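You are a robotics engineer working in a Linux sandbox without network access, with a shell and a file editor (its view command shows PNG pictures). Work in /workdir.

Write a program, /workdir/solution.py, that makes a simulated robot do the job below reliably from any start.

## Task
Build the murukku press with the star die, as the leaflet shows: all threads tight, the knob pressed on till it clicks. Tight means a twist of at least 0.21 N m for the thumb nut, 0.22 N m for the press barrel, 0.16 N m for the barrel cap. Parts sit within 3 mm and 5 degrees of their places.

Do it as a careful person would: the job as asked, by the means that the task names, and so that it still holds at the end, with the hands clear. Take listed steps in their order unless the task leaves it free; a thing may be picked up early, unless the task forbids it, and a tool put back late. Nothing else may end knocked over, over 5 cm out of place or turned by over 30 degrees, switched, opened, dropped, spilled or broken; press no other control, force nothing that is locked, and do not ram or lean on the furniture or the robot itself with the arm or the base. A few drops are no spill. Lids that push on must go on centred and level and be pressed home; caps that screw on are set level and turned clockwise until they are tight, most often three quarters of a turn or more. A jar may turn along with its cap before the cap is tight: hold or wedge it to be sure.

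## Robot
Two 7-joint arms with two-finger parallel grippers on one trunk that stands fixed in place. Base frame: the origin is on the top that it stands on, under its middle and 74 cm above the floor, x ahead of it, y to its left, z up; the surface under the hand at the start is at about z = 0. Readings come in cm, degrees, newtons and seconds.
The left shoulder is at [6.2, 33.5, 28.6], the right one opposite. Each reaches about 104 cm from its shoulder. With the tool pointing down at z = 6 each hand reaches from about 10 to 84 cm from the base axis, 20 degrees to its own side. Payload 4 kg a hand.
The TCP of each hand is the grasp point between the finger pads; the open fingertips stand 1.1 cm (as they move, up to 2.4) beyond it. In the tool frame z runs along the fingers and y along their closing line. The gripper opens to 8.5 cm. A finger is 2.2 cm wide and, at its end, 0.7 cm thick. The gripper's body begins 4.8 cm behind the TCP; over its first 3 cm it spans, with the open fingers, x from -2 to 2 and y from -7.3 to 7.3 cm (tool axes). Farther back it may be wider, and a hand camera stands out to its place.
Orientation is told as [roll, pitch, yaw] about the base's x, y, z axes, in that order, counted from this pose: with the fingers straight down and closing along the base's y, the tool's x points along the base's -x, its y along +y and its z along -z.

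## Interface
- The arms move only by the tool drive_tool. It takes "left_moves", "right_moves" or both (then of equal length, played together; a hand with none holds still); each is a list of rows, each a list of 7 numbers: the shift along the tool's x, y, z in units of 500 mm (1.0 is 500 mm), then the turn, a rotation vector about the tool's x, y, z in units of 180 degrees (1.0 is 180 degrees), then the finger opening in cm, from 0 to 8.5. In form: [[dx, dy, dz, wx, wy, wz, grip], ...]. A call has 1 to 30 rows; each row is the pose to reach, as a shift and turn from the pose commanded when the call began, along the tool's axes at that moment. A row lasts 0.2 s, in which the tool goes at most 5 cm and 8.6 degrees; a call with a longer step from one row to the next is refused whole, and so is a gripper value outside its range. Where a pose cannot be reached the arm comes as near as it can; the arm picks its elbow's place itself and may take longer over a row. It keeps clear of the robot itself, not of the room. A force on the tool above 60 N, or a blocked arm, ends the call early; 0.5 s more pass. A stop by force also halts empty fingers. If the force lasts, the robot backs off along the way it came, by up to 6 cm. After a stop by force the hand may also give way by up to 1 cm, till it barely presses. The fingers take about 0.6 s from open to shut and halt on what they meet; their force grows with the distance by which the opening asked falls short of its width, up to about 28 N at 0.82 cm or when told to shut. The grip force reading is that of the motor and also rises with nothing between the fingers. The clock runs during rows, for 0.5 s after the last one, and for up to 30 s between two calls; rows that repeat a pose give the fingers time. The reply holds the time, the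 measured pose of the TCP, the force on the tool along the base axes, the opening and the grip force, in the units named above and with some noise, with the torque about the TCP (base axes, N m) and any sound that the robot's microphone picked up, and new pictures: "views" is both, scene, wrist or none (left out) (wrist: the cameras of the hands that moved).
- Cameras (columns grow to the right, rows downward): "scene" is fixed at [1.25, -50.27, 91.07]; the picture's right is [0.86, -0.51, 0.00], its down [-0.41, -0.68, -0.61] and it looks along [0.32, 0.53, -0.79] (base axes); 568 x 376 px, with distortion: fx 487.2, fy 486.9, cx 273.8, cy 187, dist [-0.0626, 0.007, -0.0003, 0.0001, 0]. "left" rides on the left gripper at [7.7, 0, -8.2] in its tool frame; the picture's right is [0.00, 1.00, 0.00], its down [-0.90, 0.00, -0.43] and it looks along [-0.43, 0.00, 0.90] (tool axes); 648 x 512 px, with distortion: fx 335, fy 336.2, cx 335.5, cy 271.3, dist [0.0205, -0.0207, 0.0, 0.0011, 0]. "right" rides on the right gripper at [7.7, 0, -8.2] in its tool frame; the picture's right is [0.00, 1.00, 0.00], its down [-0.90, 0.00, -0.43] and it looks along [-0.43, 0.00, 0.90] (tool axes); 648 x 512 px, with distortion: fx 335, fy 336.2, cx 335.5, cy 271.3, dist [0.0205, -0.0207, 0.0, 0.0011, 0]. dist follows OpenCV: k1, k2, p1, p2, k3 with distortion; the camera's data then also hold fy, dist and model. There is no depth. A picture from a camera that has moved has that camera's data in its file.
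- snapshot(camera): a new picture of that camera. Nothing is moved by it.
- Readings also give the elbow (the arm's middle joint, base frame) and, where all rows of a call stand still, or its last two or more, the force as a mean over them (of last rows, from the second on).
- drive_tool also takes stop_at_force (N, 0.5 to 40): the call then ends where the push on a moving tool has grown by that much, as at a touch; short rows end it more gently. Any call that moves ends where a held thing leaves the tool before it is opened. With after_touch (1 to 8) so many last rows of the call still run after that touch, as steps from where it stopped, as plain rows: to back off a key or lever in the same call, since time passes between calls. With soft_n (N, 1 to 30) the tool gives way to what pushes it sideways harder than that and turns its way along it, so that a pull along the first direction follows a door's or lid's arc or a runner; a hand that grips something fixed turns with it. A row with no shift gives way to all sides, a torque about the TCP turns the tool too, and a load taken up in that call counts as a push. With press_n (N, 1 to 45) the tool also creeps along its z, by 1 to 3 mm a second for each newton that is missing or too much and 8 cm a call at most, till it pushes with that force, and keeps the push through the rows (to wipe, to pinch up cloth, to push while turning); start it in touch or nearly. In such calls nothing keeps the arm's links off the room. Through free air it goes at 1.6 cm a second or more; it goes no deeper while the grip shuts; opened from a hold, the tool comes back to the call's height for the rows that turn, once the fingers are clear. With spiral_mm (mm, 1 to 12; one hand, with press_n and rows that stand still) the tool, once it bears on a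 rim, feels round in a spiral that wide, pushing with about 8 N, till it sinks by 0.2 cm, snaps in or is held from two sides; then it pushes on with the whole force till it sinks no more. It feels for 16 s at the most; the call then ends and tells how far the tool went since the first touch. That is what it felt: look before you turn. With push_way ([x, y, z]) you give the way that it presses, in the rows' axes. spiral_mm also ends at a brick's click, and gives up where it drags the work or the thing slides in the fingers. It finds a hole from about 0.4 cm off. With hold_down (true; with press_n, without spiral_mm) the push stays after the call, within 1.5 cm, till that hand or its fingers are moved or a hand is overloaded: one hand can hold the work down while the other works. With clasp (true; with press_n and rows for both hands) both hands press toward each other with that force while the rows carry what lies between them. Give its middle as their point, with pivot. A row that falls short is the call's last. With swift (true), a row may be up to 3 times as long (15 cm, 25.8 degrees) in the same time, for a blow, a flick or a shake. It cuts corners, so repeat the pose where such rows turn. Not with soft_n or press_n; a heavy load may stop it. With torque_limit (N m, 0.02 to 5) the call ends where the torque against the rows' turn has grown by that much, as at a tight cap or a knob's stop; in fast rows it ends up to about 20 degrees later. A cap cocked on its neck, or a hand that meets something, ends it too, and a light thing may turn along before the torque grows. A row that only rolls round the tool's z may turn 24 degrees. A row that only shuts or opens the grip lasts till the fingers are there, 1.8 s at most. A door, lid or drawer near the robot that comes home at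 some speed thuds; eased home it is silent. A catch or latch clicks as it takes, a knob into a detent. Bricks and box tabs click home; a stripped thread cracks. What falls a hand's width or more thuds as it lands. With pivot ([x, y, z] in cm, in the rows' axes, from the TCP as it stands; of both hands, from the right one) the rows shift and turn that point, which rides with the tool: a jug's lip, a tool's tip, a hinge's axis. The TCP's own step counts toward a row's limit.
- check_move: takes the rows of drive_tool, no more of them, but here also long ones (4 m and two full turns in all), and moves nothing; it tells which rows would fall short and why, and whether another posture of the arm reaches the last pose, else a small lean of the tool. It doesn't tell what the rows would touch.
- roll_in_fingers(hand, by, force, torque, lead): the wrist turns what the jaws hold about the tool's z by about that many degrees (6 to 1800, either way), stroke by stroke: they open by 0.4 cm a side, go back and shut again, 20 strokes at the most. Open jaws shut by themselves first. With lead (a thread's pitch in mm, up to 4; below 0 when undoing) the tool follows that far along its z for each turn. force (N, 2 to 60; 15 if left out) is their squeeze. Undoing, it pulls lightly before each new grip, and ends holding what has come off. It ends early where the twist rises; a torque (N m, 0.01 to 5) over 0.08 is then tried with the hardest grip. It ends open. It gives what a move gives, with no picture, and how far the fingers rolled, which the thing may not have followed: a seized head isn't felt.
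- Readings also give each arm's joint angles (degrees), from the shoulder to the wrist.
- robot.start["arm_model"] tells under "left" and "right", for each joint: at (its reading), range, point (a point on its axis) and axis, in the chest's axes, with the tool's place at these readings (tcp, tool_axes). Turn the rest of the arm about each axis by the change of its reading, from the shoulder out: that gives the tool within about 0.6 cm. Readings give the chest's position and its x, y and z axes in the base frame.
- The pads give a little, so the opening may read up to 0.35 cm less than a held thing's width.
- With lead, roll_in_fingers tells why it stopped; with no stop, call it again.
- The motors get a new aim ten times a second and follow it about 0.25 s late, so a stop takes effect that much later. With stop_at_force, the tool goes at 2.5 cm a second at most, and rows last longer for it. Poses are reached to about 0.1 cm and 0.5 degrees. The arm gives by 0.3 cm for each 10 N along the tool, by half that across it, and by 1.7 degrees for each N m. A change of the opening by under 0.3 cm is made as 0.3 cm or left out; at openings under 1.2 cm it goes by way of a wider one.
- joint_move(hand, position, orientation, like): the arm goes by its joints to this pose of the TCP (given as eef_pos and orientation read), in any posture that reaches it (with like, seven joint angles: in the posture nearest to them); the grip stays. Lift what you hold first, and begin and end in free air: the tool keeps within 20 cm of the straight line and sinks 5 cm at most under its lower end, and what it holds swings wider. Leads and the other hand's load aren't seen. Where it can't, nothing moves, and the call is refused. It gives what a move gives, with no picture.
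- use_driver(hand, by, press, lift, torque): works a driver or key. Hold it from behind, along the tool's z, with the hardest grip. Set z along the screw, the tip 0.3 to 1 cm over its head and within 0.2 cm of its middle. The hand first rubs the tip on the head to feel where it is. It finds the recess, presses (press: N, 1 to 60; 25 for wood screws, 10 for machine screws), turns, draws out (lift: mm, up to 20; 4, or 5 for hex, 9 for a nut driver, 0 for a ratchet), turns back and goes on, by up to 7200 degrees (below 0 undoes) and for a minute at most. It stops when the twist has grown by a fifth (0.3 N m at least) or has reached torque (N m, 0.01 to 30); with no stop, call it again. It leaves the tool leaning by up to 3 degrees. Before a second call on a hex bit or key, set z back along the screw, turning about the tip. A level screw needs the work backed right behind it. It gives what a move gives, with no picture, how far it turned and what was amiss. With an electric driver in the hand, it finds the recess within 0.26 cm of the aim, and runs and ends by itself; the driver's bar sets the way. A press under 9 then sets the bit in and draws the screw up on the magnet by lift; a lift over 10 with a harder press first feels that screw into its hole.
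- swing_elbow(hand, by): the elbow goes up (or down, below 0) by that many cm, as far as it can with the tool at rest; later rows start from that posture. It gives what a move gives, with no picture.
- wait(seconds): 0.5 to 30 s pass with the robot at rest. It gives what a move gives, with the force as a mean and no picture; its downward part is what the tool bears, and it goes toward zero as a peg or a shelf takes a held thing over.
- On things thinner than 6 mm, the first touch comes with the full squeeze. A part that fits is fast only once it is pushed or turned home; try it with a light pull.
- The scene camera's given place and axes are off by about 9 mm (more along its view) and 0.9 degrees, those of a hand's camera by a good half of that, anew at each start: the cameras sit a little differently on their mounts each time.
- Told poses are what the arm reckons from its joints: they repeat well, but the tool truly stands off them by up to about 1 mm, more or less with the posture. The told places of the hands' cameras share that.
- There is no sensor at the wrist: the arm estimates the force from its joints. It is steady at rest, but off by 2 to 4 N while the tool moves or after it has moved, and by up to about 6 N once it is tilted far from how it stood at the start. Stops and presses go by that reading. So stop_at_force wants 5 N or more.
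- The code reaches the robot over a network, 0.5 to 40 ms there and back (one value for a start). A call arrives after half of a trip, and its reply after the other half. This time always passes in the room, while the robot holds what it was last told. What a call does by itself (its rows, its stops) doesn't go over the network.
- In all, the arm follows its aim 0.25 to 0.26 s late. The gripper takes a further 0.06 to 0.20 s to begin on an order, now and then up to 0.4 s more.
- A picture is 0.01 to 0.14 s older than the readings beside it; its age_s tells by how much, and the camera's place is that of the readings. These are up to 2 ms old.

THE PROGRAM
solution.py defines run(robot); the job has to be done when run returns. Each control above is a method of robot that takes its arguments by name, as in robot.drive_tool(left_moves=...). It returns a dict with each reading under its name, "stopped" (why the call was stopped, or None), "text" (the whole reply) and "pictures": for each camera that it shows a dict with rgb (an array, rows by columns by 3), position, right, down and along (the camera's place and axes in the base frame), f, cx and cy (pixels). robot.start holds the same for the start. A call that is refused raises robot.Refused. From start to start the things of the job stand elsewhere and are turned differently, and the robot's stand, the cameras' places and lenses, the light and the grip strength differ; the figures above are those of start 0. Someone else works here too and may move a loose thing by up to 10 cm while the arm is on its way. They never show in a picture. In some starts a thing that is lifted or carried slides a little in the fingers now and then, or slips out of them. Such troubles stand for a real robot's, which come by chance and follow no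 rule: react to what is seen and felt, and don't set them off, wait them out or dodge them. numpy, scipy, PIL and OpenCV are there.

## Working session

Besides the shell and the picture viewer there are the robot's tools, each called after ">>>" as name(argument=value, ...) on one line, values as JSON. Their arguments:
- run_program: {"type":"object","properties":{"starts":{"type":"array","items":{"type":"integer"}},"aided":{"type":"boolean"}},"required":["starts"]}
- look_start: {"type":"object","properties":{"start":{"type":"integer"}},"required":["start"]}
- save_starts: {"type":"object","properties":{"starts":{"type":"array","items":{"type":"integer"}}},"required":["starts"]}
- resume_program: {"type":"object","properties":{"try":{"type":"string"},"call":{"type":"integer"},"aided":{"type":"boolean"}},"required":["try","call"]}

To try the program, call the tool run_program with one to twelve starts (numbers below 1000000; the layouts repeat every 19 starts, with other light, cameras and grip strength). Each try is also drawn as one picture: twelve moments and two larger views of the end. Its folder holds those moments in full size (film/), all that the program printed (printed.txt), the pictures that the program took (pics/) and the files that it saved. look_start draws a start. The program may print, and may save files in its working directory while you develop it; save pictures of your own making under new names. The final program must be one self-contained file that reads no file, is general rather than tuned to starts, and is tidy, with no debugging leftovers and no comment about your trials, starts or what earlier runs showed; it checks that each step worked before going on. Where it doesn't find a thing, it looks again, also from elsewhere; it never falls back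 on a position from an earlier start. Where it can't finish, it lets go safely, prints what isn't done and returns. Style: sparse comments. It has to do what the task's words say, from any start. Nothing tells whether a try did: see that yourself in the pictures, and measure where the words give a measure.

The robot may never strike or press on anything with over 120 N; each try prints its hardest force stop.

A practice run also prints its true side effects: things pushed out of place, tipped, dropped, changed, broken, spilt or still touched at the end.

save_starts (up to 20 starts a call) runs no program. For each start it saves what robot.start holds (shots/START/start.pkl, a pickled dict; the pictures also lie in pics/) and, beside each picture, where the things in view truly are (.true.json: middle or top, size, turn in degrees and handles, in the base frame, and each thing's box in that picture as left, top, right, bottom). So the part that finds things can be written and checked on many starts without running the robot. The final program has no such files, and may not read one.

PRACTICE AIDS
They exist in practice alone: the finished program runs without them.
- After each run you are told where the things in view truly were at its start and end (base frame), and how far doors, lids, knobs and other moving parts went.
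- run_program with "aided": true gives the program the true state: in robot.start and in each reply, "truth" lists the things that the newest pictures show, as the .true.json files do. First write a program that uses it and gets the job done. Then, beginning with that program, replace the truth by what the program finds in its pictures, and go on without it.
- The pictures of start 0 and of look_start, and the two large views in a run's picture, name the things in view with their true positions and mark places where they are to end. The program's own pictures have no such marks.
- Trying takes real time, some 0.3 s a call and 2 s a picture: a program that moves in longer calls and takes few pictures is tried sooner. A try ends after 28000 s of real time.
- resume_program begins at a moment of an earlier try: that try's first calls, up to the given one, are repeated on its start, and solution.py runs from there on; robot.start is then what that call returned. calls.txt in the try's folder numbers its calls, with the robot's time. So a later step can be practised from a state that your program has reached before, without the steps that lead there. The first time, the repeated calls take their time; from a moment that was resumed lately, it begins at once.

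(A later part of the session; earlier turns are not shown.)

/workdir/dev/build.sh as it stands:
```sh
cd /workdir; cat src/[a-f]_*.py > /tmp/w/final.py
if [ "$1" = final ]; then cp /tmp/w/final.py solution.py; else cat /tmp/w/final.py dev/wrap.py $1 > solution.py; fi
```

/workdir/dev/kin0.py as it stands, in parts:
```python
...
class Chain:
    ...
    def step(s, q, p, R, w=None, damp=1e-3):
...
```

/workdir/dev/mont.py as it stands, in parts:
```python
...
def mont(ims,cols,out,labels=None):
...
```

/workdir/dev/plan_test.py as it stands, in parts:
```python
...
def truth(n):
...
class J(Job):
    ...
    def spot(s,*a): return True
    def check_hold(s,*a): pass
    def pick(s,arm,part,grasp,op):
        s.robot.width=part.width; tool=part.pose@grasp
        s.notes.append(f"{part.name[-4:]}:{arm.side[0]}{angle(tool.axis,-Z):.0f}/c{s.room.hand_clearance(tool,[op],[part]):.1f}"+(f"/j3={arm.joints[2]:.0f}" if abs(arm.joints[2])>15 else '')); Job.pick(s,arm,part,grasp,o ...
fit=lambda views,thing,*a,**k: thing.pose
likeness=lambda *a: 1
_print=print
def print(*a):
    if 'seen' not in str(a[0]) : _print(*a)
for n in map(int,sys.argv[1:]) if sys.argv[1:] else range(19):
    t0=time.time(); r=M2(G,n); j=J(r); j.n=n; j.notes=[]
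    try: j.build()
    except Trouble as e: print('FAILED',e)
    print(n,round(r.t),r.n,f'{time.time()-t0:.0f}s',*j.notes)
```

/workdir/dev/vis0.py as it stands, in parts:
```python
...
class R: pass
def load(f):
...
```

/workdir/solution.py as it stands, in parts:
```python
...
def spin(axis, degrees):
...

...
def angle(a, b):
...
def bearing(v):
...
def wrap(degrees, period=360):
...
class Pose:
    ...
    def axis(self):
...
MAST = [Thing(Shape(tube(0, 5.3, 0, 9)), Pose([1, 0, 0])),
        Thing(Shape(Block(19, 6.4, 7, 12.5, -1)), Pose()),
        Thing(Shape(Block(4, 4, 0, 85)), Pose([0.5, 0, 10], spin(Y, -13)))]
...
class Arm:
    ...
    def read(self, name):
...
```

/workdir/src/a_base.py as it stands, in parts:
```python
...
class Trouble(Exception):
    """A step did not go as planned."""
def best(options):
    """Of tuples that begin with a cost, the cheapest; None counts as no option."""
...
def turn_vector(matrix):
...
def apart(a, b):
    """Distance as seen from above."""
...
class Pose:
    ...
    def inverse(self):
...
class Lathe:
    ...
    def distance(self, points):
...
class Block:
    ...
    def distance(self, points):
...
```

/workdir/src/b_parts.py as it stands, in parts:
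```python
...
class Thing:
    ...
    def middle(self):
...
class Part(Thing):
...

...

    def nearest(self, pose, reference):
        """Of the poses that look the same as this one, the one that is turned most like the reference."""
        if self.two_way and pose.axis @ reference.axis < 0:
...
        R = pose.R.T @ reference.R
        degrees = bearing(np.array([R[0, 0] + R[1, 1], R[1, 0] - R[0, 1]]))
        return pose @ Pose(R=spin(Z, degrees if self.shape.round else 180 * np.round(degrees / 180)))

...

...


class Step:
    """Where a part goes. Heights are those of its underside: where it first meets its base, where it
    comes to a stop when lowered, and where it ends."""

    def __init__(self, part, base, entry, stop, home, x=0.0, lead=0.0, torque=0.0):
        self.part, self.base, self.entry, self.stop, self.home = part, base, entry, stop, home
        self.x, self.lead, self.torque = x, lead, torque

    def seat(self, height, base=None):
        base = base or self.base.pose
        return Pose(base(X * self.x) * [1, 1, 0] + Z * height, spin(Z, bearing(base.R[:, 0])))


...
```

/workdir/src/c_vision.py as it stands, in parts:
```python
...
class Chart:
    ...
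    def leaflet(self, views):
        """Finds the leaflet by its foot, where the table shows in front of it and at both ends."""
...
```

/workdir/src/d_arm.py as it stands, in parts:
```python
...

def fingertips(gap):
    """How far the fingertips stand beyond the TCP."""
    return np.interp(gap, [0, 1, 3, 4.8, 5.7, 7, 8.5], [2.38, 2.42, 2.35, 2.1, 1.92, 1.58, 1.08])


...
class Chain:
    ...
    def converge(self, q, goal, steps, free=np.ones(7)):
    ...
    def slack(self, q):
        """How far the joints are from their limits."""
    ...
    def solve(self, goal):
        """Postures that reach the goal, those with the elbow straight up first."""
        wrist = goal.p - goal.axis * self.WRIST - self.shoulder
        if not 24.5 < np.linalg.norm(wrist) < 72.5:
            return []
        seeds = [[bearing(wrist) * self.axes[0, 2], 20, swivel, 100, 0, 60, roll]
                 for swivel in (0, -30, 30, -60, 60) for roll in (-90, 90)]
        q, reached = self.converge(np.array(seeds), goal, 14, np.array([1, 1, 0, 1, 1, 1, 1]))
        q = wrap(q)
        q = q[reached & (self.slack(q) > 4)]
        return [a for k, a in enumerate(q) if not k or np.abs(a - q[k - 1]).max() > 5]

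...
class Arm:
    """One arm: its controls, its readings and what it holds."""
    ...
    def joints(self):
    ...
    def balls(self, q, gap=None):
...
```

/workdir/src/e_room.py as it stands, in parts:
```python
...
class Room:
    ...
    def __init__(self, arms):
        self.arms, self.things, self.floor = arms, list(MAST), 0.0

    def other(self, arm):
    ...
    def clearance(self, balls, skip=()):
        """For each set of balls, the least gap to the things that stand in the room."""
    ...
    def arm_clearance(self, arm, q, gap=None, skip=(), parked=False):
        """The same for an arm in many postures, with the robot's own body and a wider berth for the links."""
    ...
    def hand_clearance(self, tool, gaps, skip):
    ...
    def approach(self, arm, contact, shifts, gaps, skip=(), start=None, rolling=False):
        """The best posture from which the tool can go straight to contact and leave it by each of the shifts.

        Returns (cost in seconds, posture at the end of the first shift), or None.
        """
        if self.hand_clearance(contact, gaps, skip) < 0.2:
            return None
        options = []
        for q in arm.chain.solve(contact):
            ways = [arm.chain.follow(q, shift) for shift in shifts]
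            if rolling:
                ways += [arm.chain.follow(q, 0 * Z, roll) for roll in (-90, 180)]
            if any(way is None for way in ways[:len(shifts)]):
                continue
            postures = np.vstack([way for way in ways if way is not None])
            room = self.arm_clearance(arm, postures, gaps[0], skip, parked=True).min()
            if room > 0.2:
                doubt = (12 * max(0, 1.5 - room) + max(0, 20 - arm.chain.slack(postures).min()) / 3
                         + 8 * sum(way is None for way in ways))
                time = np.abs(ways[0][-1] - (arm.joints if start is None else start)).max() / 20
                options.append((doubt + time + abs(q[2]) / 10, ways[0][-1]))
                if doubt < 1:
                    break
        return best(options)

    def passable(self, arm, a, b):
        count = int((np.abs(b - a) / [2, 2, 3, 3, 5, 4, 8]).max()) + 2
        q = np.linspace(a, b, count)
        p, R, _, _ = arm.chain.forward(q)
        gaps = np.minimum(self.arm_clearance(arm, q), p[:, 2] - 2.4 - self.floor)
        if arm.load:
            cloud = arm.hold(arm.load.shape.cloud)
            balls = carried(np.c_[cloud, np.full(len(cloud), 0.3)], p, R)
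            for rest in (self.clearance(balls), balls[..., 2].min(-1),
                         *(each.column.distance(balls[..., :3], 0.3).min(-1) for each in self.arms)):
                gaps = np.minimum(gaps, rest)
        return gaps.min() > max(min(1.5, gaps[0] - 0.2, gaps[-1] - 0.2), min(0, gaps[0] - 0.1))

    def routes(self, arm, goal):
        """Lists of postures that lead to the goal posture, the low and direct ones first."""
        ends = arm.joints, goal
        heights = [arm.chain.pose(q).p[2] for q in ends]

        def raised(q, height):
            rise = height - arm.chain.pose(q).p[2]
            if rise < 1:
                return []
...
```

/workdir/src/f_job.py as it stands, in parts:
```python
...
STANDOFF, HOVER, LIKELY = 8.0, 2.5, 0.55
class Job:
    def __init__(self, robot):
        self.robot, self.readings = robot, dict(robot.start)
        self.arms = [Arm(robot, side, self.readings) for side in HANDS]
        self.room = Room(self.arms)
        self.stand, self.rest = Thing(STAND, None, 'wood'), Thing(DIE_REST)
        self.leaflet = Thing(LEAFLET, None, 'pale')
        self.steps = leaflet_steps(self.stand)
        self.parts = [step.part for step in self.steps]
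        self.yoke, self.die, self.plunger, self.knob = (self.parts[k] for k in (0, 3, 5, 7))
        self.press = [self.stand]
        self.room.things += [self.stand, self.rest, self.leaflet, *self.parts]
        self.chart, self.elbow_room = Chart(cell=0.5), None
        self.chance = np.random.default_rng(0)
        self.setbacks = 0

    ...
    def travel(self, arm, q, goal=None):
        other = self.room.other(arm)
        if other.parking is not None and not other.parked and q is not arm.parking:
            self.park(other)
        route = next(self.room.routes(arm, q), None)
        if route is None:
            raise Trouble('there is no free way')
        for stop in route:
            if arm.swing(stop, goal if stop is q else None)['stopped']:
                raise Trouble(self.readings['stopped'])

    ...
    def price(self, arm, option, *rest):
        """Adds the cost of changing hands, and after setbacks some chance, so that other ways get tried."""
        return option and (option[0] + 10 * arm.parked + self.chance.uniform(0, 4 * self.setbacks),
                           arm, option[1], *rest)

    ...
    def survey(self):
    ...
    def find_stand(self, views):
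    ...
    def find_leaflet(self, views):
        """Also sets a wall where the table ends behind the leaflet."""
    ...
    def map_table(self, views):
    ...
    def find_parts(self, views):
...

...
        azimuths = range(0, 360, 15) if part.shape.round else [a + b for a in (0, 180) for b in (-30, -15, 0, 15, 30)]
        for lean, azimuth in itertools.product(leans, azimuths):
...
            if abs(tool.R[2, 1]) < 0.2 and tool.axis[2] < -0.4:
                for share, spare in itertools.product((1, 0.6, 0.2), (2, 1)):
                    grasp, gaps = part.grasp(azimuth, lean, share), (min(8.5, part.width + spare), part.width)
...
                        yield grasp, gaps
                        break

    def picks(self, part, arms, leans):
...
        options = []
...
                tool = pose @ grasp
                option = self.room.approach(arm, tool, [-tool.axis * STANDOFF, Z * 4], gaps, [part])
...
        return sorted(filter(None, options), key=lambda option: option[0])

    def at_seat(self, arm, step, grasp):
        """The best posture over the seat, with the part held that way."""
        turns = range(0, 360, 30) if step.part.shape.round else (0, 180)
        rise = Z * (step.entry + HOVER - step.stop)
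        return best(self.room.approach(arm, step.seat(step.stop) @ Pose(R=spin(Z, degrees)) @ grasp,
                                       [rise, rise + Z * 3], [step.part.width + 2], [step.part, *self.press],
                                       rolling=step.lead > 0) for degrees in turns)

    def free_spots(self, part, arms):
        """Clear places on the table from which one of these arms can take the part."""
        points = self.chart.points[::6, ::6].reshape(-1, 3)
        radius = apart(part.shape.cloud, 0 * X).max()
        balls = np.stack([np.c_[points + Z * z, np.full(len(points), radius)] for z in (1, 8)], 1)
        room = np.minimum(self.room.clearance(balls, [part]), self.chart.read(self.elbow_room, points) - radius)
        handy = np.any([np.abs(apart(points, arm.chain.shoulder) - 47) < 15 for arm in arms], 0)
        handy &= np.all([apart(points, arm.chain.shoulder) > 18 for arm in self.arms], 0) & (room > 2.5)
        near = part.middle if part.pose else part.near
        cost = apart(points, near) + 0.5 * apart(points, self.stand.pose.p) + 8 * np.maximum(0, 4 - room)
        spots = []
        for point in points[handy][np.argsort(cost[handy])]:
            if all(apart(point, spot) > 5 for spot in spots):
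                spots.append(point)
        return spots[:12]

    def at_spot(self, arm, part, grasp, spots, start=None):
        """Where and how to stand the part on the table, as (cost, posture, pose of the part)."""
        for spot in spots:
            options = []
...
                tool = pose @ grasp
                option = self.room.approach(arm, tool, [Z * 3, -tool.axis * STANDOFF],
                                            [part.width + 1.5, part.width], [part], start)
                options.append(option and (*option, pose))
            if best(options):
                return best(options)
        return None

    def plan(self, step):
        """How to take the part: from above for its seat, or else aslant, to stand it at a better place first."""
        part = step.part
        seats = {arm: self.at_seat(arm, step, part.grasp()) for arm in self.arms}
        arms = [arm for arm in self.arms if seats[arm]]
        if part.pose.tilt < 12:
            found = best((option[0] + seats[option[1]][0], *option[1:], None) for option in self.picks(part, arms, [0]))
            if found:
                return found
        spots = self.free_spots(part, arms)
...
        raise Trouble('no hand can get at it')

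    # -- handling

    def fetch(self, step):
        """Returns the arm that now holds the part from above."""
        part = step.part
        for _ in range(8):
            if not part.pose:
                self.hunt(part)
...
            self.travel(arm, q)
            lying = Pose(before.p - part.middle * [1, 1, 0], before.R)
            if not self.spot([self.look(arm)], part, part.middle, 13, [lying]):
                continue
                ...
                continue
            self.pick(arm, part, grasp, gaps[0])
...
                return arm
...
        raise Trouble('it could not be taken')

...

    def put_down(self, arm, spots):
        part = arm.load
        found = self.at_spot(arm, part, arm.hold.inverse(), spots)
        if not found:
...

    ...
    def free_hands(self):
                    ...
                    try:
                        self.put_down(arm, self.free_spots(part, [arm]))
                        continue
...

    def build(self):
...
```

```bash
cd /workdir; python3 - <<'E'
s=open('src/b_parts.py').read()
s=s.replace('''    def nearest(self, pose, reference):''','''    def flipped(self, pose):
        return pose @ Pose(2 * self.shape.middle, spin(X, 180))

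    def nearest(self, pose, reference):''')
s=s.replace("            pose = pose @ Pose(2 * self.shape.middle, spin(X, 180))\n        R =","            pose = self.flipped(pose)\n        R =")
s=s.replace('''

class Step:''','''
    def stances(self, grasp):
        """Poses over the origin in which it can be set down when held that way: upright, or else lying."""
        if angle(grasp.axis, -Z) < 66:
            return [Pose()]
        poses = [rest @ Pose(R=spin(Z, side - bearing(grasp.R[:, 1])))
                 for rest in self.rests if 60 < rest.tilt < 120 for side in (-90, 90)]
        return [pose for pose in poses if (pose @ grasp).axis[2] < -0.4]


class Step:''')
open('src/b_parts.py','w').write(s)
s=open('src/f_job.py').read()
a=s.index("    def grasps(self"); b=s.index("    def at_seat(self")
s=s[:a]+'''    def grasps(self, part, pose, leans):
        azimuths = range(0, 360, 15) if part.shape.round else [a + b for a in (0, 180) for b in (-30, -15, 0, 15, 30)]
        for lean, azimuth in itertools.product(leans, azimuths):
            tool = pose @ part.grasp(azimuth, lean)
            if abs(tool.R[2, 1]) < 0.2 and tool.axis[2] < -0.4:
                for share, spare in itertools.product((1, 0.6, 0.2), (2, 1)):
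                    grasp, gaps = part.grasp(azimuth, lean, share), (min(8.5, part.width + spare), part.width)
                    if self.room.hand_clearance(pose @ grasp, gaps, [part]) > 0.3 * spare:
                        yield grasp, gaps
                        break

    def picks(self, part, arms, leans):
        """Ways to take the part where it is, as (cost, arm, posture, pose of the part, grasp, gaps)."""
        options = []
        for pose in [part.pose] + [part.flipped(part.pose)] * part.two_way:
            for (grasp, gaps), arm in itertools.product(self.grasps(part, pose, leans), arms):
                tool = pose @ grasp
                option = self.room.approach(arm, tool, [-tool.axis * STANDOFF, Z * 4], gaps, [part])
                options.append(self.price(arm, option, pose, grasp, gaps))
        return sorted(filter(None, options), key=lambda option: option[0])

'''+s[b:]
s=s.replace('''            for degrees in range(0, 360, 30):
                pose = Pose(spot, spin(Z, degrees))
''','''            for degrees, stance in itertools.product(range(0, 360, 30), part.stances(grasp)):
                pose = Pose(spot, spin(Z, degrees)) @ stance
''')
s=s.replace('''        for leans in ([0], [-20, 20], [-45, 45], [-32, 32, -57, 57]):
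            for option in self.picks(part, self.arms, leans)[:6]:
                found = self.at_spot(option[1], part, option[3], spots, option[2])
                if found:
                    return (*option, found[2].p)''','''        for leans in ([0], [20], [45], [32, 57], [90], [75, 105], [135, 125]):
            for option in self.picks(part, self.arms, {side * lean for lean in leans for side in (-1, 1)})[:6]:
                if self.at_spot(option[1], part, option[4], spots, option[2]):
                    return (*option, spots)''')
s=s.replace('''            _, arm, q, grasp, gaps, spot = self.plan(step)
            self.travel(arm, q)
            before = part.pose
''','''            _, arm, q, before, grasp, gaps, spots = self.plan(step)
            part.pose = before
            self.travel(arm, q)
''')
s=s.replace('''            if spot is None:
                return arm
            self.put_down(arm, [spot])''','''            if spots is None:
                return arm
            self.put_down(arm, spots)''')
open('src/f_job.py','w').write(s)
E
(timeout 550 python3 dev/plan_test.py 1 2 6 7 8 9 > /tmp/w/p1 2>&1 & timeout 550 python3 dev/plan_test.py 12 13 15 16 18 0 > /tmp/w/p2 2>&1; wait); cat /tmp/w/p1 /tmp/w/p2 | uniq
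```

```text
1 537 214 23s yoke:r20/c4.4 yoke:l0/c4.1  nut:r0/c1.7  nut:r0/c1.7  die:l0/c2.1 rrel:l45/c2.3/j3=-30 rrel:l0/c4.1 nger:l0/c4.6 cap:l0/c4.3 knob:l0/c1.6
2 498 191 18s yoke:l0/c4.0  nut:l0/c2.8  nut:l0/c12.0  die:l0/c1.7 rrel:l33/c2.9/j3=-30 rrel:l0/c4.0 nger:l0/c4.4 cap:l0/c4.2 knob:r0/c4.2
6 488 192 21s yoke:l0/c4.5  nut:l0/c1.2  nut:l0/c3.4  die:l0/c1.7 rrel:l33/c1.0 rrel:l0/c2.5 nger:l0/c4.1 cap:l0/c2.2 knob:r0/c2.3
7 508 211 26s yoke:l0/c5.7  nut:l0/c1.3  nut:l0/c2.8  die:l0/c2.1 rrel:l15/c0.3 rrel:l45/c2.2/j3=-37 rrel:l0/c3.5 nger:r0/c4.0 cap:r0/c2.7 knob:r0/c1.7
barrel: there is no free way
Traceback (most recent call last):
  File "/workdir/dev/plan_test.py", line 50, in <module>
    try: j.build()
         ~~~~~~~^^
  File "<string>", line 1315, in build
  File "<string>", line 1287, in mount
  File "<string>", line 1150, in fetch
  File "<string>", line 1058, in hunt
  File "<string>", line 1044, in peer
AttributeError: 'V' object has no attribute 'camera'
12 465 191 21s yoke:l0/c5.1  nut:l0/c1.5  nut:l0/c1.8  die:l0/c1.8 rrel:l33/c1.7 rrel:l0/c3.4 nger:l0/c4.2 cap:l0/c4.3 knob:l0/c2.3
13 480 188 19s yoke:l0/c0.9  nut:r0/c4.0  nut:r0/c6.3  die:r0/c2.1 rrel:r45/c2.6 rrel:r0/c3.8 nger:r0/c4.0 cap:r0/c2.0 knob:r0/c4.8
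15 510 225 27s yoke:r0/c4.3  nut:r0/c1.7  nut:r0/c8.4  die:r0/c2.1 rrel:r15/c0.5 rrel:r45/c2.4/j3=31 rrel:r0/c2.9 nger:r0/c4.5 cap:l20/c1.8 cap:l0/c4.3 knob:l0/c3.7
16 495 208 23s yoke:r0/c1.7  nut:r0/c2.9  nut:r0/c4.2  die:r0/c2.1 rrel:r15/c0.4 rrel:r45/c0.4 rrel:r0/c2.0 nger:r0/c4.9 cap:r0/c3.8 knob:r0/c4.1
barrel: it could not be taken
FAILED the barrel could not be fitted
18 892 772 96s yoke:l0/c4.1  nut:l0/c3.5  nut:l0/c8.3  die:r0/c2.1 rrel:l0/c1.1 rrel:l0/c2.1 rrel:l0/c2.1 rrel:l0/c2.1 rrel:l0/c2.1 rrel:l0/c2.1 rrel:l0/c2.1 rrel:l0/c2.1 rrel:l0/c2.1 rrel:l0/c2.1 rrel:l0/c2.1 rrel:l0/c2.1 rrel:l0/c2.1 rrel:l0/c2.1 rrel:l0/c2.1 rrel:l0/c2.1 rrel:l0/c2.1 rrel:l0/c2.1 rrel:l0/c2.1 rrel:l0/c2.1 rrel:l0/c2.1 rrel:l0/c2.1 rrel:l0/c2.1 rrel:l0/c2.1 rrel:l0/c2.1 rrel:l0/c2.1 rrel:l0/c2.1 rrel:l0/c2.1 rrel:l0/c2.1 rrel:l0/c2.1 rrel:l0/c2.1 rrel:l0/c2.1 rrel:l0/c2.1 rrel:l0/c2.1 rrel:l0/c2.1 rrel:l0/c2.1 rrel:l0/c2.1 rrel:l0/c2.1 rrel:l0/c2.1 rrel:l0/c2.1
cap: there is no free way
0 515 210 23s yoke:l0/c6.1  nut:l0/c3.8  nut:l0/c3.4  die:l0/c1.7 rrel:l45/c1.5 rrel:l0/c4.1 nger:r0/c4.1 cap:r0/c1.9/j3=50 cap:r0/c1.8 knob:r0/c4.1
```

```bash
cd /workdir; python3 - <<'E'
s=open('dev/plan_test.py').read()
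s=s.replace("    def check_hold(s,*a): pass\n",'''    def check_hold(s,*a): pass
    def why(s,arm,a,b):
        q=np.linspace(a,b,30); balls=arm.balls(q); o={}
        for k,t in enumerate(s.room.things):
            if t.pose:
                d=t.distance(balls[...,:3],balls[...,3]).min(-1)
                if d.min()<2.5: o[t.name or k]=d[[0,d.argmin(),-1]].round(1).tolist(),int(d.argmin())
        print('   why',arm.side,a,b,arm.chain.pose(a).p,arm.chain.pose(b).p,o,s.room.arm_clearance(arm,q)[::3],'other',s.room.other(arm).pose.p)
    def travel(s,arm,q,goal=None):
        try: Job.travel(s,arm,q,goal)
        except Trouble: s.why(arm,arm.joints,q); raise SystemError
    def put_down(s,arm,spots):
        p=arm.load; Job.put_down(s,arm,spots); s.notes.append(f'->{p.middle[:2].round()}')
        if len(s.notes)>20: raise SystemError
''').replace("except Trouble as e","except (Trouble,SystemError) as e")
open('dev/plan_test.py','w').write(s)
E
(timeout 550 python3 dev/plan_test.py 8 0 9 > /tmp/w/p1 2>&1 & timeout 550 python3 dev/plan_test.py 18 > /tmp/w/p2 2>&1; wait); cat /tmp/w/p1 /tmp/w/p2 | uniq
```

```text
   why left [ 62.1  40.3   2.6 111.3 -72.9  31.2 124.9] [137.5  74.8  61.4  87.3  -3.5  50.6  80.8] [ 18.4 -18.3   7.1] [ 16.8 -19.    7.5] {2: ([4.4, -5.6, 4.2], 20), 'thumb nut': ([2.3, 2.3, 7.9], 0)} [ 2.3  2.9  1.4 -1.2 -3.  -4.  -5.7 -5.8 -1.7  1.6] other [ 21.5 -59.8  48. ]
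FAILED 
8 315 117 16s yoke:r0/c4.8  nut:l0/c3.7  nut:l0/c2.0  die:l0/c2.1 rrel:l0/c4.0 ->[ 18. -19.] rrel:l33/c0.7
   why right [  66.7   30.9   40.2  134.3  -44.3   28.3 -155.2] [34.7 16.4  0.  99.1 -0.  64.5 10.3] [ 29.7 -15.1   5.7] [ 39.  -10.   24.5] {'yoke': ([4.1, 0.9, 6.6], 10), 'star die': ([5.0, 1.7, 12.5], 9), 'barrel': ([2.0, -2.0, 6.7], 10), 'plunger': ([3.7, -1.0, 3.9], 11)} [ 2.   0.9  1.1 -1.6 -1.   0.6  2.4  1.6  1.2  1.7] other [21.5 59.8 48. ]
FAILED 
0 402 157 18s yoke:l0/c6.1  nut:l0/c3.8  nut:l0/c3.4  die:l0/c1.7 rrel:l45/c1.5 ->[ 51. -13.] rrel:l0/c4.1 nger:r0/c4.1 cap:r0/c1.9/j3=50
FAILED 
9 464 251 31s yoke:l45/c2.9/j3=-34 ->[21. 62.] yoke:l0/c7.2  nut:l20/c2.5 ->[18. 17.]  nut:r0/c2.5  nut:r0/c4.2  die:l0/c2.1 rrel:l0/c2.6 ->[42. 20.] rrel:l0/c2.8 ->[42. 20.] rrel:l0/c2.8 ->[42. 20.] rrel:l0/c2.8 ->[42. 20.] rrel:l0/c2.8 ->[42. 20.] rrel:l0/c2.8 ->[42. 20.] rrel:l0/c2.8 ->[42. 20.]
barrel: it could not be taken
FAILED 
18 415 245 28s yoke:l0/c4.1  nut:l0/c3.5  nut:l0/c8.3  die:r0/c2.1 rrel:l0/c1.1 ->[  3. -13.] rrel:l0/c2.1 ->[  3. -13.] rrel:l0/c2.1 ->[  3. -13.] rrel:l0/c2.1 ->[  3. -13.] rrel:l0/c2.1 ->[  3. -13.] rrel:l0/c2.1 ->[  3. -13.] rrel:l0/c2.1 ->[  3. -13.] rrel:l0/c2.1 ->[  3. -13.] rrel:l0/c2.1 ->[  3. -13.]
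```

```bash
cd /workdir; python3 - <<'E'
s=open('src/e_room.py').read()
a=s.index("    def routes(self")
s=s[:a]+'''    def route(self, arm, goal):
        """Postures that lead to the goal posture, as low and direct as the room allows; None if none do."""
        start, chain, known = arm.joints, arm.chain, {}
        top = max(chain.pose(start).p[2], chain.pose(goal).p[2])

        def raised(q, height, aside=0 * X):
            pose = chain.pose(q)
            if height < pose.p[2] + 1:
                return []
            q, reached = chain.converge(q[None], pose + Z * (height - pose.p[2]) + aside, 12, STEADY_ELBOW)
            return [q[0]] if reached[0] and chain.slack(q[0]) > 3 else []

        def candidates():
            yield []
            for extra in (0, 5, 11, 19, 30):
                up, down = raised(start, top + extra), raised(goal, top + extra)
                yield from (up, down, up + down)
            for _ in range(120):
                levels = top + self.chance.choice([0, 5, 11, 19], 3)
                middle = (start + goal) / 2 + self.chance.normal(0, [20, 8, 20, 8, 15, 8, 30])
                yield (raised(start, levels[0]) + raised(middle, levels[1] + 5, X * self.chance.uniform(-5, 15))
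                       + raised(goal, levels[2]))

        def free(a, b):
            key = a.tobytes(), b.tobytes()
            if key not in known:
                known[key] = self.passable(arm, a, b)
            return known[key]

        return next((vias + [goal] for vias in candidates() if all(map(free, [start] + vias, vias + [goal]))), None)
'''
s=s.replace("self.arms, self.things, self.floor = arms, list(MAST), 0.0","self.arms, self.things, self.floor = arms, list(MAST), 0.0\n        self.chance = np.random.default_rng(0)")
s=s.replace("abs(q[2]) / 10","abs(q[2]) / 5").replace("if doubt < 1:","if doubt < 4:")
open('src/e_room.py','w').write(s)
s=open('src/d_arm.py').read()
s=s.replace("np.array([1, 1, 0, 1, 1, 1, 1]))","STEADY_ELBOW)").replace("def fingertips(gap)","STEADY_ELBOW = np.array([1, 1, 0, 1, 1, 1, 1])\n\n\ndef fingertips(gap)")
open('src/d_arm.py','w').write(s)
s=open('src/f_job.py').read()
s=s.replace("next(self.room.routes(arm, q), None)","self.room.route(arm, q)").replace("        self.chance = np.random.default_rng(0)\n        self.setbacks = 0","        self.setbacks, self.able = 0, self.arms").replace("self.chance.uniform","self.room.chance.uniform")
a=s.index("    def picks(self"); b=s.index("    def at_seat(self")
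s=s[:a]+'''    def picks(self, part, pose, arms, leans):
        """Ways to take the part, as (cost, arm, posture, pose of the part, grasp, gaps)."""
        leans = {side * lean for lean in leans for side in (-1, 1)}
        for pose in [pose] + [part.flipped(pose)] * part.two_way:
            for (grasp, gaps), arm in itertools.product(self.grasps(part, pose, leans), arms):
                tool = pose @ grasp
                option = self.room.approach(arm, tool, [-tool.axis * STANDOFF, Z * 4], gaps, [part])
                if option:
                    yield self.price(arm, option, pose, grasp, gaps)

'''+s[b:]
a=s.index("    def free_spots(self"); b=s.index("    # -- handling")
s=s[:a]+'''    def free_spots(self, part):
        """Clear places on the table within easy reach, the best first."""
        points = self.chart.points[::6, ::6].reshape(-1, 3)
        radius = apart(part.shape.cloud, 0 * X).max()
        balls = np.stack([np.c_[points + Z * z, np.full(len(points), radius + 4)] for z in (1, 8)], 1)
        room = np.minimum(self.room.clearance(balls, [part]) + 4, self.chart.read(self.elbow_room, points) - radius)
        handy = np.any([np.abs(apart(points, arm.chain.shoulder) - 47) < 15 for arm in self.able], 0) & (room > 2)
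        handy &= np.all([apart(points, thing.pose.p) > 20 for thing in (MAST[0], *(arm.column for arm in self.arms))], 0)
        cost = (apart(points, part.middle if part.pose else part.near) + 0.5 * apart(points, self.stand.pose.p)
                + 6 * np.maximum(0, 6 - room))
        spots = []
        for point in points[handy][np.argsort(cost[handy])]:
            if all(apart(point, spot) > 7 for spot in spots):
                spots.append(point)
        return spots

    def at_spot(self, arm, part, grasp, start=None):
        """Where to set the part down so that it can be taken better, as (cost, posture, pose of the part)."""
        spots = self.free_spots(part)
        for group in (spots[:3], spots[3:9]):
            options = []
            for (rank, spot), degrees, stance in itertools.product(enumerate(group), range(0, 360, 40), part.stances(grasp)):
                pose = Pose(spot, spin(Z, degrees)) @ stance
                tool = pose @ grasp
                option = self.room.approach(arm, tool, [Z * 3, -tool.axis * STANDOFF],
                                            [part.width + 1.5, part.width], [part], start)
                if option:
                    options.append((option[0] + rank, option[1], pose))
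            for option in sorted(options, key=lambda option: option[0])[:8]:
                arms, leans = (self.able, [0]) if option[2].tilt < 12 else (self.arms, [45, 57])
                if any(self.picks(part, option[2], arms, leans)):
                    return option
        return None

    def plan(self, step):
        """How to take the part, and whether it has to be set down at a better place first."""
        part = step.part
        seats = {arm: self.at_seat(arm, step, part.grasp()) for arm in self.arms}
        self.able = [arm for arm in self.arms if seats[arm]]
        found = best((option[0] + seats[option[1]][0], *option[1:], False)
                     for option in self.picks(part, part.pose, self.able, [0]))
        for leans in ([0, 20], [45], [32, 57], [90], [75, 105], [135, 125]):
            if not found or found[6] and found[0] > 40:
                picks = sorted(self.picks(part, part.pose, self.arms, leans), key=lambda option: option[0])
                for cost, arm, q, pose, grasp, gaps in picks[:3]:
                    spot = self.at_spot(arm, part, grasp, q)
                    found = best([found, spot and (cost + spot[0], arm, q, pose, grasp, gaps, True)])
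        if not found:
            raise Trouble('no hand can get at it')
        return found

'''+s[b:]
s=s.replace("_, arm, q, before, grasp, gaps, spots = self.plan(step)","_, arm, q, before, grasp, gaps, relay = self.plan(step)")
s=s.replace("            if spots is None:\n                return arm\n            self.put_down(arm, spots)","            if not relay:\n                return arm\n            self.put_down(arm)")
s=s.replace("def put_down(self, arm, spots):","def put_down(self, arm):").replace("self.at_spot(arm, part, arm.hold.inverse(), spots)","self.at_spot(arm, part, arm.hold.inverse())").replace("self.put_down(arm, self.free_spots(part, [arm]))","self.put_down(arm)")
open('src/f_job.py','w').write(s)
s=open('dev/plan_test.py').read()
s=s.replace("put_down(s,arm,spots)","put_down(s,arm)")
open('dev/plan_test.py','w').write(s)
E
(timeout 570 python3 dev/plan_test.py 0 1 2 3 4 5 6 7 8 9 > /tmp/w/p1 2>&1 & timeout 570 python3 dev/plan_test.py 10 11 12 13 14 15 16 17 18 > /tmp/w/p2 2>&1; wait); cat /tmp/w/p1 /tmp/w/p2 | uniq
```

```text
   why right [ 36.8  26.8  -0.  133.3  -0.   20.  -66.8] [34.7 16.4  0.  99.1 -0.  64.5 25.3] [ 29.7 -15.1   5.7] [ 39.  -10.   24.5] {'yoke': ([2.5, 1.2, 6.6], 10), 'thumb nut': ([4.1, 2.0, 13.3], 12), 'star die': ([3.2, 2.0, 12.5], 9), 'barrel': ([2.2, 0.5, 6.7], 19), 'plunger': ([3.2, 0.6, 3.9], 10)} [2.2 1.5 1.4 0.7 0.7 0.9 0.7 1.1 1.9 2.7] other [21.5 59.8 48. ]
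FAILED 
0 399 157 18s yoke:l0/c6.1  nut:l0/c3.8  nut:l0/c3.4  die:l0/c1.7 rrel:l45/c1.5 ->[ 51. -13.] rrel:l0/c4.1 nger:r0/c4.1 cap:r0/c0.8
1 524 212 19s yoke:r20/c4.4 ->[57. -7.] yoke:r0/c3.6  nut:r0/c1.7  nut:r0/c1.6  die:l0/c2.1 rrel:r45/c2.3 ->[42. 14.] rrel:r0/c4.0 nger:r0/c4.1 cap:r0/c3.8 knob:r0/c2.4
2 494 190 15s yoke:l0/c4.0  nut:l0/c2.8  nut:l0/c12.0  die:l0/c1.7 rrel:l33/c2.9 ->[51. 14.] rrel:l0/c4.0 nger:l0/c4.4 cap:l0/c4.2 knob:r0/c4.2
3 461 188 18s yoke:r0/c4.6  nut:r0/c2.0  nut:r0/c4.1  die:r0/c2.1 rrel:r45/c1.9 ->[ 51. -25.] rrel:r0/c4.1 nger:r0/c2.1 cap:r0/c4.1 knob:r0/c4.1
4 494 194 20s yoke:l0/c6.2  nut:l0/c1.5  nut:l0/c4.0  die:l0/c2.1 rrel:l45/c4.1 ->[ 51. -34.] rrel:r0/c5.9 nger:r0/c3.9 cap:r0/c4.1 knob:r0/c4.1
5 463 188 19s yoke:r0/c5.0  nut:r0/c2.7  nut:r0/c1.6  die:r0/c2.1 rrel:r33/c2.4 ->[ 42. -40.] rrel:r0/c3.7 nger:r0/c4.1 cap:r0/c1.5 knob:r0/c1.6
6 490 192 19s yoke:l0/c4.5  nut:l0/c1.2  nut:l0/c3.4  die:l0/c1.7 rrel:l33/c1.0 ->[ 51. -10.] rrel:l0/c2.8 nger:l0/c4.1 cap:l0/c2.2 knob:r0/c2.3
7 518 215 26s yoke:l0/c5.7  nut:l0/c1.3  nut:l0/c2.8  die:l0/c2.1 rrel:l15/c0.3 ->[ 24. -13.] rrel:l45/c4.0 ->[ 24. -13.] rrel:l0/c4.1 nger:r0/c4.0 cap:r0/c2.7 knob:r0/c1.7
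8 547 228 25s yoke:r0/c4.8  nut:l0/c3.7  nut:l0/c2.0  die:l0/c2.1 rrel:l0/c4.1 ->[ 18. -16.] rrel:l33/c1.2 ->[21.  8.] rrel:l0/c4.0 nger:r0/c4.2 cap:r0/c3.1 knob:r20/c3.8 ->[ 39. -34.] knob:r0/c4.6
FAILED 
9 444 244 41s yoke:l45/c2.9 ->[18. 65.] yoke:l0/c9.0  nut:l20/c2.5 ->[33. 53.]  nut:l0/c2.4  nut:r0/c4.2  die:l0/c2.1 rrel:l0/c2.6 ->[42. 20.] rrel:l0/c3.2 ->[42. 20.] rrel:l0/c3.2 ->[42. 20.] rrel:l0/c3.2 ->[42. 20.] rrel:l0/c3.2 ->[42. 20.] rrel:l0/c3.2 ->[42. 20.] rrel:l0/c3.2 ->[42. 20.]
10 503 196 20s yoke:l0/c4.2  nut:l0/c1.8  nut:l0/c4.5  die:l0/c1.7 rrel:l45/c4.0 ->[ 21. -10.] rrel:l0/c4.1 nger:r0/c4.3 cap:r0/c2.8 knob:r0/c3.7
11 515 196 18s yoke:r0/c5.6  nut:r0/c1.8  nut:r0/c3.6  die:r0/c2.1 rrel:r45/c0.6 ->[ 54. -34.] rrel:r0/c4.2 nger:r0/c4.1 cap:l0/c4.0 knob:r0/c4.1
12 488 191 18s yoke:l0/c5.1  nut:l0/c1.5  nut:l0/c1.8  die:l0/c1.8 rrel:l33/c1.7 ->[ 51. -25.] rrel:r0/c4.1 nger:l0/c4.2 cap:l0/c4.1 knob:l0/c2.3
13 476 189 18s yoke:l0/c0.9  nut:r0/c4.0  nut:r0/c6.3  die:r0/c2.1 rrel:r45/c2.6 ->[ 48. -31.] rrel:r0/c4.1 nger:r0/c4.0 cap:r0/c3.0 knob:r0/c5.0
14 485 194 19s yoke:l0/c4.7/j3=-56  nut:l0/c3.1  nut:l0/c4.3  die:l0/c2.1 rrel:l45/c3.2 ->[51. -7.] rrel:l0/c4.6 nger:r0/c4.0 cap:r0/c2.7 knob:r0/c4.0
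15 523 227 29s yoke:r0/c4.3  nut:r0/c1.7  nut:r0/c8.4  die:r0/c2.1 rrel:r15/c0.5 ->[21.  8.] rrel:l45/c1.8 ->[39. 11.] rrel:l0/c4.1 nger:r0/c4.5 cap:l20/c4.5 ->[ 18. -13.] cap:l0/c1.8 knob:l0/c4.2
16 498 208 22s yoke:r0/c1.7  nut:r0/c2.9  nut:r0/c4.2  die:r0/c2.1 rrel:r15/c0.4 ->[21. -7.] rrel:r33/c0.3 ->[ 33. -19.] rrel:r0/c4.3 nger:r0/c4.7 cap:r0/c3.8 knob:r0/c4.1
17 473 185 18s yoke:r0/c4.1  nut:r0/c2.6  nut:r0/c4.2  die:r0/c2.1 rrel:l45/c0.6 ->[ 27. -13.] rrel:l0/c3.2 nger:l0/c4.3 cap:l0/c4.1 knob:l0/c4.5
18 520 213 22s yoke:l0/c4.1  nut:l0/c3.5  nut:l0/c8.3  die:r0/c2.1 rrel:l0/c1.1 ->[30. 11.] rrel:r33/c4.1 ->[30. 11.] rrel:r0/c4.1 nger:r0/c4.0 cap:r0/c3.4 knob:l0/c4.0
```

```bash
cd /workdir; python3 - <<'E'
s=open('src/e_room.py').read()
s=s.replace("    def passable(self, arm, a, b):\n","    def leeway(self, arm, a, b):\n        \"\"\"The gaps that arm and load keep on the way of the joints from a to b.\"\"\"\n")
s=s.replace("        return gaps.min() > max(min(1.5, gaps[0] - 0.2, gaps[-1] - 0.2), min(0, gaps[0] - 0.1))\n","        return gaps\n")
a=s.index("        def candidates():")
s=s[:a]+'''        def candidates(tries):
            yield []
            for extra in (0, 5, 11, 19, 30):
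                up, down = raised(start, top + extra), raised(goal, top + extra)
                yield from (up, down, up + down)
            for _ in range(tries):
                levels, aside = top + self.chance.choice([0, 5, 11, 19], 3), self.chance.normal(0, [4, 4, 0], (3, 3))
                middle = (start + goal) / 2 + self.chance.normal(0, [20, 8, 20, 8, 15, 8, 30])
                between = raised(middle, levels[1] + 5, aside[1] * 2) if self.chance.random() < 0.5 else []
                yield raised(start, levels[0], aside[0]) + between + raised(goal, levels[2], aside[2])

        def leeway(a, b):
            key = a.tobytes(), b.tobytes()
            if key not in known:
                known[key] = self.leeway(arm, a, b).min()
            return known[key]

        ends = min(leeway(start, start), leeway(goal, goal))
        for margin, tries in ((1.5, 20), (0.7, 60), (0.3, 100)):
            for vias in candidates(tries):
                if all(leeway(a, b) > min(margin, ends - 0.2) for a, b in zip([start] + vias, vias + [goal])):
                    return vias + [goal]
        return None
'''
s=s.replace("known[key] = self.leeway(arm, a, b).min()","known[key] = self.leeway(arm, a, b)").replace("The gaps that arm and load keep","The least gap that arm and load keep").replace("        return gaps\n\n    def route","        return gaps.min()\n\n    def route")
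s=s.replace("        ends = min(leeway(start, start), leeway(goal, goal))\n","        ends = min(leeway(start, start), max(leeway(goal, goal), 0.3))\n")
open('src/e_room.py','w').write(s)
s=open('src/f_job.py').read()
a=s.index("            for option in sorted(options, key=lambda option: option[0])[:8]:"); b=s.index("    def plan(self")
s=s[:a]+'''            found = None
            for cost, q, pose in sorted(options, key=lambda option: option[0])[:30]:
                if pose.tilt > 12:
                    then = best(self.picks(part, pose, self.arms, [45]))
                    found = best([found, then and (cost + then[0] + 10, q, pose)])
                elif any(self.picks(part, pose, self.able, [0])):
                    return cost, q, pose
            if found:
                return found
        return None

'''+s[b:]
open('src/f_job.py','w').write(s)
E
cat > dev/wrap.py <<'E'


# dev logging
import pickle, time
np.set_printoptions(precision=2, suppress=True, linewidth=220)
_T0 = time.time(); _log = open('log.txt', 'w'); _n = [0]; _job = [None]
def L(*a): print(*a, file=_log, flush=True)
def _ps(P): return f'{P.p} {turn_vector(P.R)}' if P else 'None'
_call = Arm.call
def call(self, control, **k):
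    o = _call(self, control, **k); h = self.side
    if control != 'wait':
        opt = {a: b for a, b in k.items() if a not in ('left_moves', 'right_moves', 'hand', 'like', 'orientation', 'position')}
        L(f"  t{o['t']} r{time.time()-_T0:.0f} {h[0]} {control[:5]} {opt or ''}", self.read('eef_pos'), self.read('orientation'), 'F', self.read('force'), 'g', self.gap, self.joints.round().astype(int), o['stopped'] or '',
          {a: b for a, b in o.items() if not a.startswith(('left', 'right', 'chest', 'stopped')) and a not in ('t', 'text', 'pictures', 'truth') and b} or '')
    return o
Arm.call = call
class _Spy:
    def __init__(s, r): s.r = r; s.truth = None
    def __getattr__(s, k): return getattr(s.r, k)
    def snapshot(s, **k):
        o = s.r.snapshot(**k); s.truth = o.get('truth'); return o
_look = Job.look
def look(self, arm):
    import sys
    v = _look(self, arm); _n[0] += 1; who = sys._getframe(1).f_code.co_name; step = getattr(self, 'step', None)
    pic = dict(v.picture); pic['rgb'] = cv2.imencode('.png', pic['rgb'])[1]
    pickle.dump(dict(pic=pic, side=arm.side, rd={k: x for k, x in self.readings.items() if k not in ('pictures', 'text', 'truth')}, truth=self.robot.truth, eye=arm.eye, who=who,
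                     step=self.steps.index(step) if step else -1, hold=arm.load and (arm.hold.p, arm.hold.R),
                     things=[t.pose and (t.pose.p, t.pose.R) for t in (self.stand, self.leaflet, self.rest, *self.parts)]), open(f'v{_n[0]:03d}.pkl', 'wb'))
    L(f'look {_n[0]} {who}', [(t['name'][-8:], t['centre'], t['tilt']) for t in self.robot.truth or [] if step and step.part.name[-3:] in t['name'][-4:]])
    return v
Job.look = look
def _trace(name, after):
    f = getattr(Job, name)
    def g(self, *a):
        r = f(self, *a); L(name, after(self, r, *a)); return r
    setattr(Job, name, g)
_trace('survey', lambda s, r: (_ps(s.stand.pose), [a.eye for a in s.arms], [(p.name, p.pose and p.middle) for p in s.parts], _ps(s.rest.pose), _ps(s.leaflet.pose)))
_trace('spot', lambda s, r, v, p, *a: (p.name, p.pose and p.middle, p.pose and round(p.pose.tilt), p.pose and likeness(v, p)))
_trace('lower', lambda s, r, arm, st: ('base moved', r.p - st.base.pose.p, 'bottom', (arm.pose @ arm.hold).p, 'seat', st.seat(st.stop, r).p))
_ch = Job.check_hold
def check_hold(self, arm, view):
    a = arm.hold; _ch(self, arm, view); b = arm.hold; m = Z * arm.load.pinch
    L('hold', arm.load.name, b(m) - a(m), turn_vector(b.R @ a.R.T), likeness([view], arm.load.at(view.tool @ b)))
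Job.check_hold = check_hold
_mount = Job.mount
def mount(self, step):
    self.step = step; L('=====', step.part.name); _mount(self, step)
Job.mount = mount
_run = run
def run(robot):
    global print
    import builtins
    def print(*a, **k):
        builtins.print(*a, **k)
        if not k: builtins.print('PRINT', *a, file=_log, flush=True)
    _run(_Spy(robot))
E
(timeout 570 python3 dev/plan_test.py 0 7 8 9 > /tmp/w/p1 2>&1 & timeout 570 python3 dev/plan_test.py 15 16 18 1 > /tmp/w/p2 2>&1; wait); cat /tmp/w/p1 /tmp/w/p2 | uniq
```

```text
0 493 194 17s yoke:l0/c6.1  nut:l0/c3.8  nut:l0/c3.4  die:l0/c1.7 rrel:l45/c1.5 ->[ 51. -13.] rrel:l0/c4.1 nger:r0/c4.1 cap:r0/c0.8 knob:r0/c4.1
7 521 213 33s yoke:l0/c5.7  nut:l0/c1.3  nut:l0/c2.8  die:l0/c2.1 rrel:l15/c0.3 ->[ 24. -13.] rrel:l45/c1.3 ->[ 24. -13.] rrel:l0/c4.0 nger:r0/c4.0 cap:r0/c2.7 knob:r0/c1.7
8 549 230 28s yoke:r0/c4.8  nut:l0/c3.7  nut:l0/c2.0  die:l0/c2.1 rrel:l0/c4.1 ->[ 42. -13.] rrel:l45/c2.1 ->[ 42. -13.] rrel:l0/c4.1 nger:r0/c4.2 cap:r0/c3.1 knob:r20/c3.8 ->[ 39. -34.] knob:r0/c4.6
9 564 242 33s yoke:l45/c2.9 ->[18. 65.] yoke:l0/c9.0  nut:l20/c2.5 ->[33. 53.]  nut:l0/c2.4  nut:r0/c4.2  die:l0/c2.1 rrel:l0/c2.6 ->[42. 11.] rrel:l45/c3.1 ->[39.  2.] rrel:l0/c4.1 nger:l0/c4.3 cap:l0/c1.6 knob:l0/c2.5
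15 511 226 36s yoke:r0/c4.3  nut:r0/c1.7  nut:r0/c8.4  die:r0/c2.1 rrel:r15/c0.5 ->[21.  8.] rrel:r45/c3.2 ->[30. 11.] rrel:r0/c4.0 nger:r0/c4.5 cap:l20/c4.5 ->[ 18. -13.] cap:l0/c1.8 knob:l0/c4.2
16 511 213 27s yoke:r0/c1.7  nut:r0/c2.9  nut:r0/c4.2  die:r0/c2.1 rrel:r15/c0.4 ->[36.  5.] rrel:r45/c2.7 ->[ 33. -19.] rrel:r0/c4.4 nger:r0/c4.7 cap:r0/c3.8 knob:r0/c4.1
18 504 208 25s yoke:l0/c4.1  nut:l0/c3.5  nut:l0/c8.3  die:r0/c2.1 rrel:l0/c1.1 ->[30. 11.] rrel:l45/c2.9 ->[39. 11.] rrel:l0/c4.1 nger:l0/c4.0 cap:l0/c3.1 knob:l0/c4.0
1 523 212 17s yoke:r20/c4.4 ->[57. -7.] yoke:r0/c3.6  nut:r0/c1.7  nut:r0/c1.6  die:l0/c2.1 rrel:r45/c2.3 ->[42. 14.] rrel:r0/c4.0 nger:r0/c4.1 cap:r0/c3.8 knob:r0/c2.4
```

```bash
cd /workdir; cat > /tmp/w/t3.py <<'E'
exec(open('/workdir/dev/vis0.py').read()); exec(open('/workdir/src/e_room.py').read()+open('/workdir/src/f_job.py').read())
ims=[]
for s in (1,9,15,16,17,18):
    t0=time.time(); vs,arms,T=load(f'/workdir/runs/009_start{s}/survey.pkl')
    r=R(); r.start=pickle.load(open(f'/workdir/shots/{s}/start.pkl','rb')); j=Job(r); j.arms[:]=arms
    print(s,j.find_stand(vs),j.find_leaflet(vs),j.room.things[-1].pose.p,end=' '); j.find_parts(vs); j.map_table(vs)
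    print([(p.name[-4:],p.pose and float(min(apart(t['centre'],p.middle) for t in T).round(2))) for p in j.parts+[j.rest]],round(time.time()-t0,1))
    print('  ',j.spot(vs[3:5],j.parts[1],j.parts[1].middle,25,j.parts[1].rests),j.parts[1].pose and j.parts[1].pose.tilt,round(time.time()-t0,1))
    im=np.dstack([(j.elbow_room*20).clip(0,255),(j.room.things[-1].gaps==0)*255,j.room.clearance(np.concatenate([j.chart.points+Z,j.chart.points[...,:1]*0],2).reshape(-1,1,4),[j.room.things[-1]]).reshape(j.elbow_room.shape).__lt__(.1)*255]).astype(np.uint8)
    ims.append(im[::-1].copy())
mont(ims,6,'/workdir/my/a.jpg')
E
python3 /tmp/w/t3.py; bash dev/build.sh; python3 -c "import ast;ast.parse(open('/workdir/solution.py').read())"
```

```text
1 True True [69.58 28.1   0.  ] [('yoke', 0.09), (' nut', 0.07), (' nut', 0.08), (' die', 0.03), ('rrel', 0.1), ('nger', 0.09), ('cap', 0.15), ('knob', 0.05), ('', 0.09)] 7.3
   True 0.00012475324626163266 7.9
9 True True [69.05 16.74  0.  ] [('yoke', 0.25), (' nut', 0.18), (' nut', 0.22), (' die', 0.18), ('rrel', 0.13), ('nger', 0.07), ('cap', 0.06), ('knob', 0.06), ('', 0.22)] 7.3
   True 0.00011713824209188021 7.9
15 True True [ 35.42 -44.64   0.  ] [('yoke', 0.02), (' nut', 0.06), (' nut', 0.03), (' die', 0.07), ('rrel', 0.02), ('nger', 0.04), ('cap', 0.03), ('knob', 0.08), ('', 3.91)] 7.3
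   True 0.00011617597640284065 7.8
16 True True [64.79 11.6   0.  ] [('yoke', 0.12), (' nut', 0.1), (' nut', 0.04), (' die', 0.09), ('rrel', 0.05), ('nger', 0.1), ('cap', 0.1), ('knob', 0.07), ('', 0.11)] 7.3
   True 0.00014883113852070674 7.8
17 True True [64.87  5.87  0.  ] [('yoke', 0.21), (' nut', 0.09), (' nut', 0.16), (' die', 0.16), ('rrel', 0.08), ('nger', 0.09), ('cap', 0.18), ('knob', 0.07), ('', 0.09)] 7.4
   True 0.00011796606257987118 7.9
18 True True [ 34.79 -44.86   0.  ] [('yoke', 0.06), (' nut', 0.14), (' nut', 0.29), (' die', 0.07), ('rrel', None), ('nger', 0.25), ('cap', 0.2), ('knob', 0.35), ('', 0.1)] 6.7
   True 0.00012047590211343185 7.0
```

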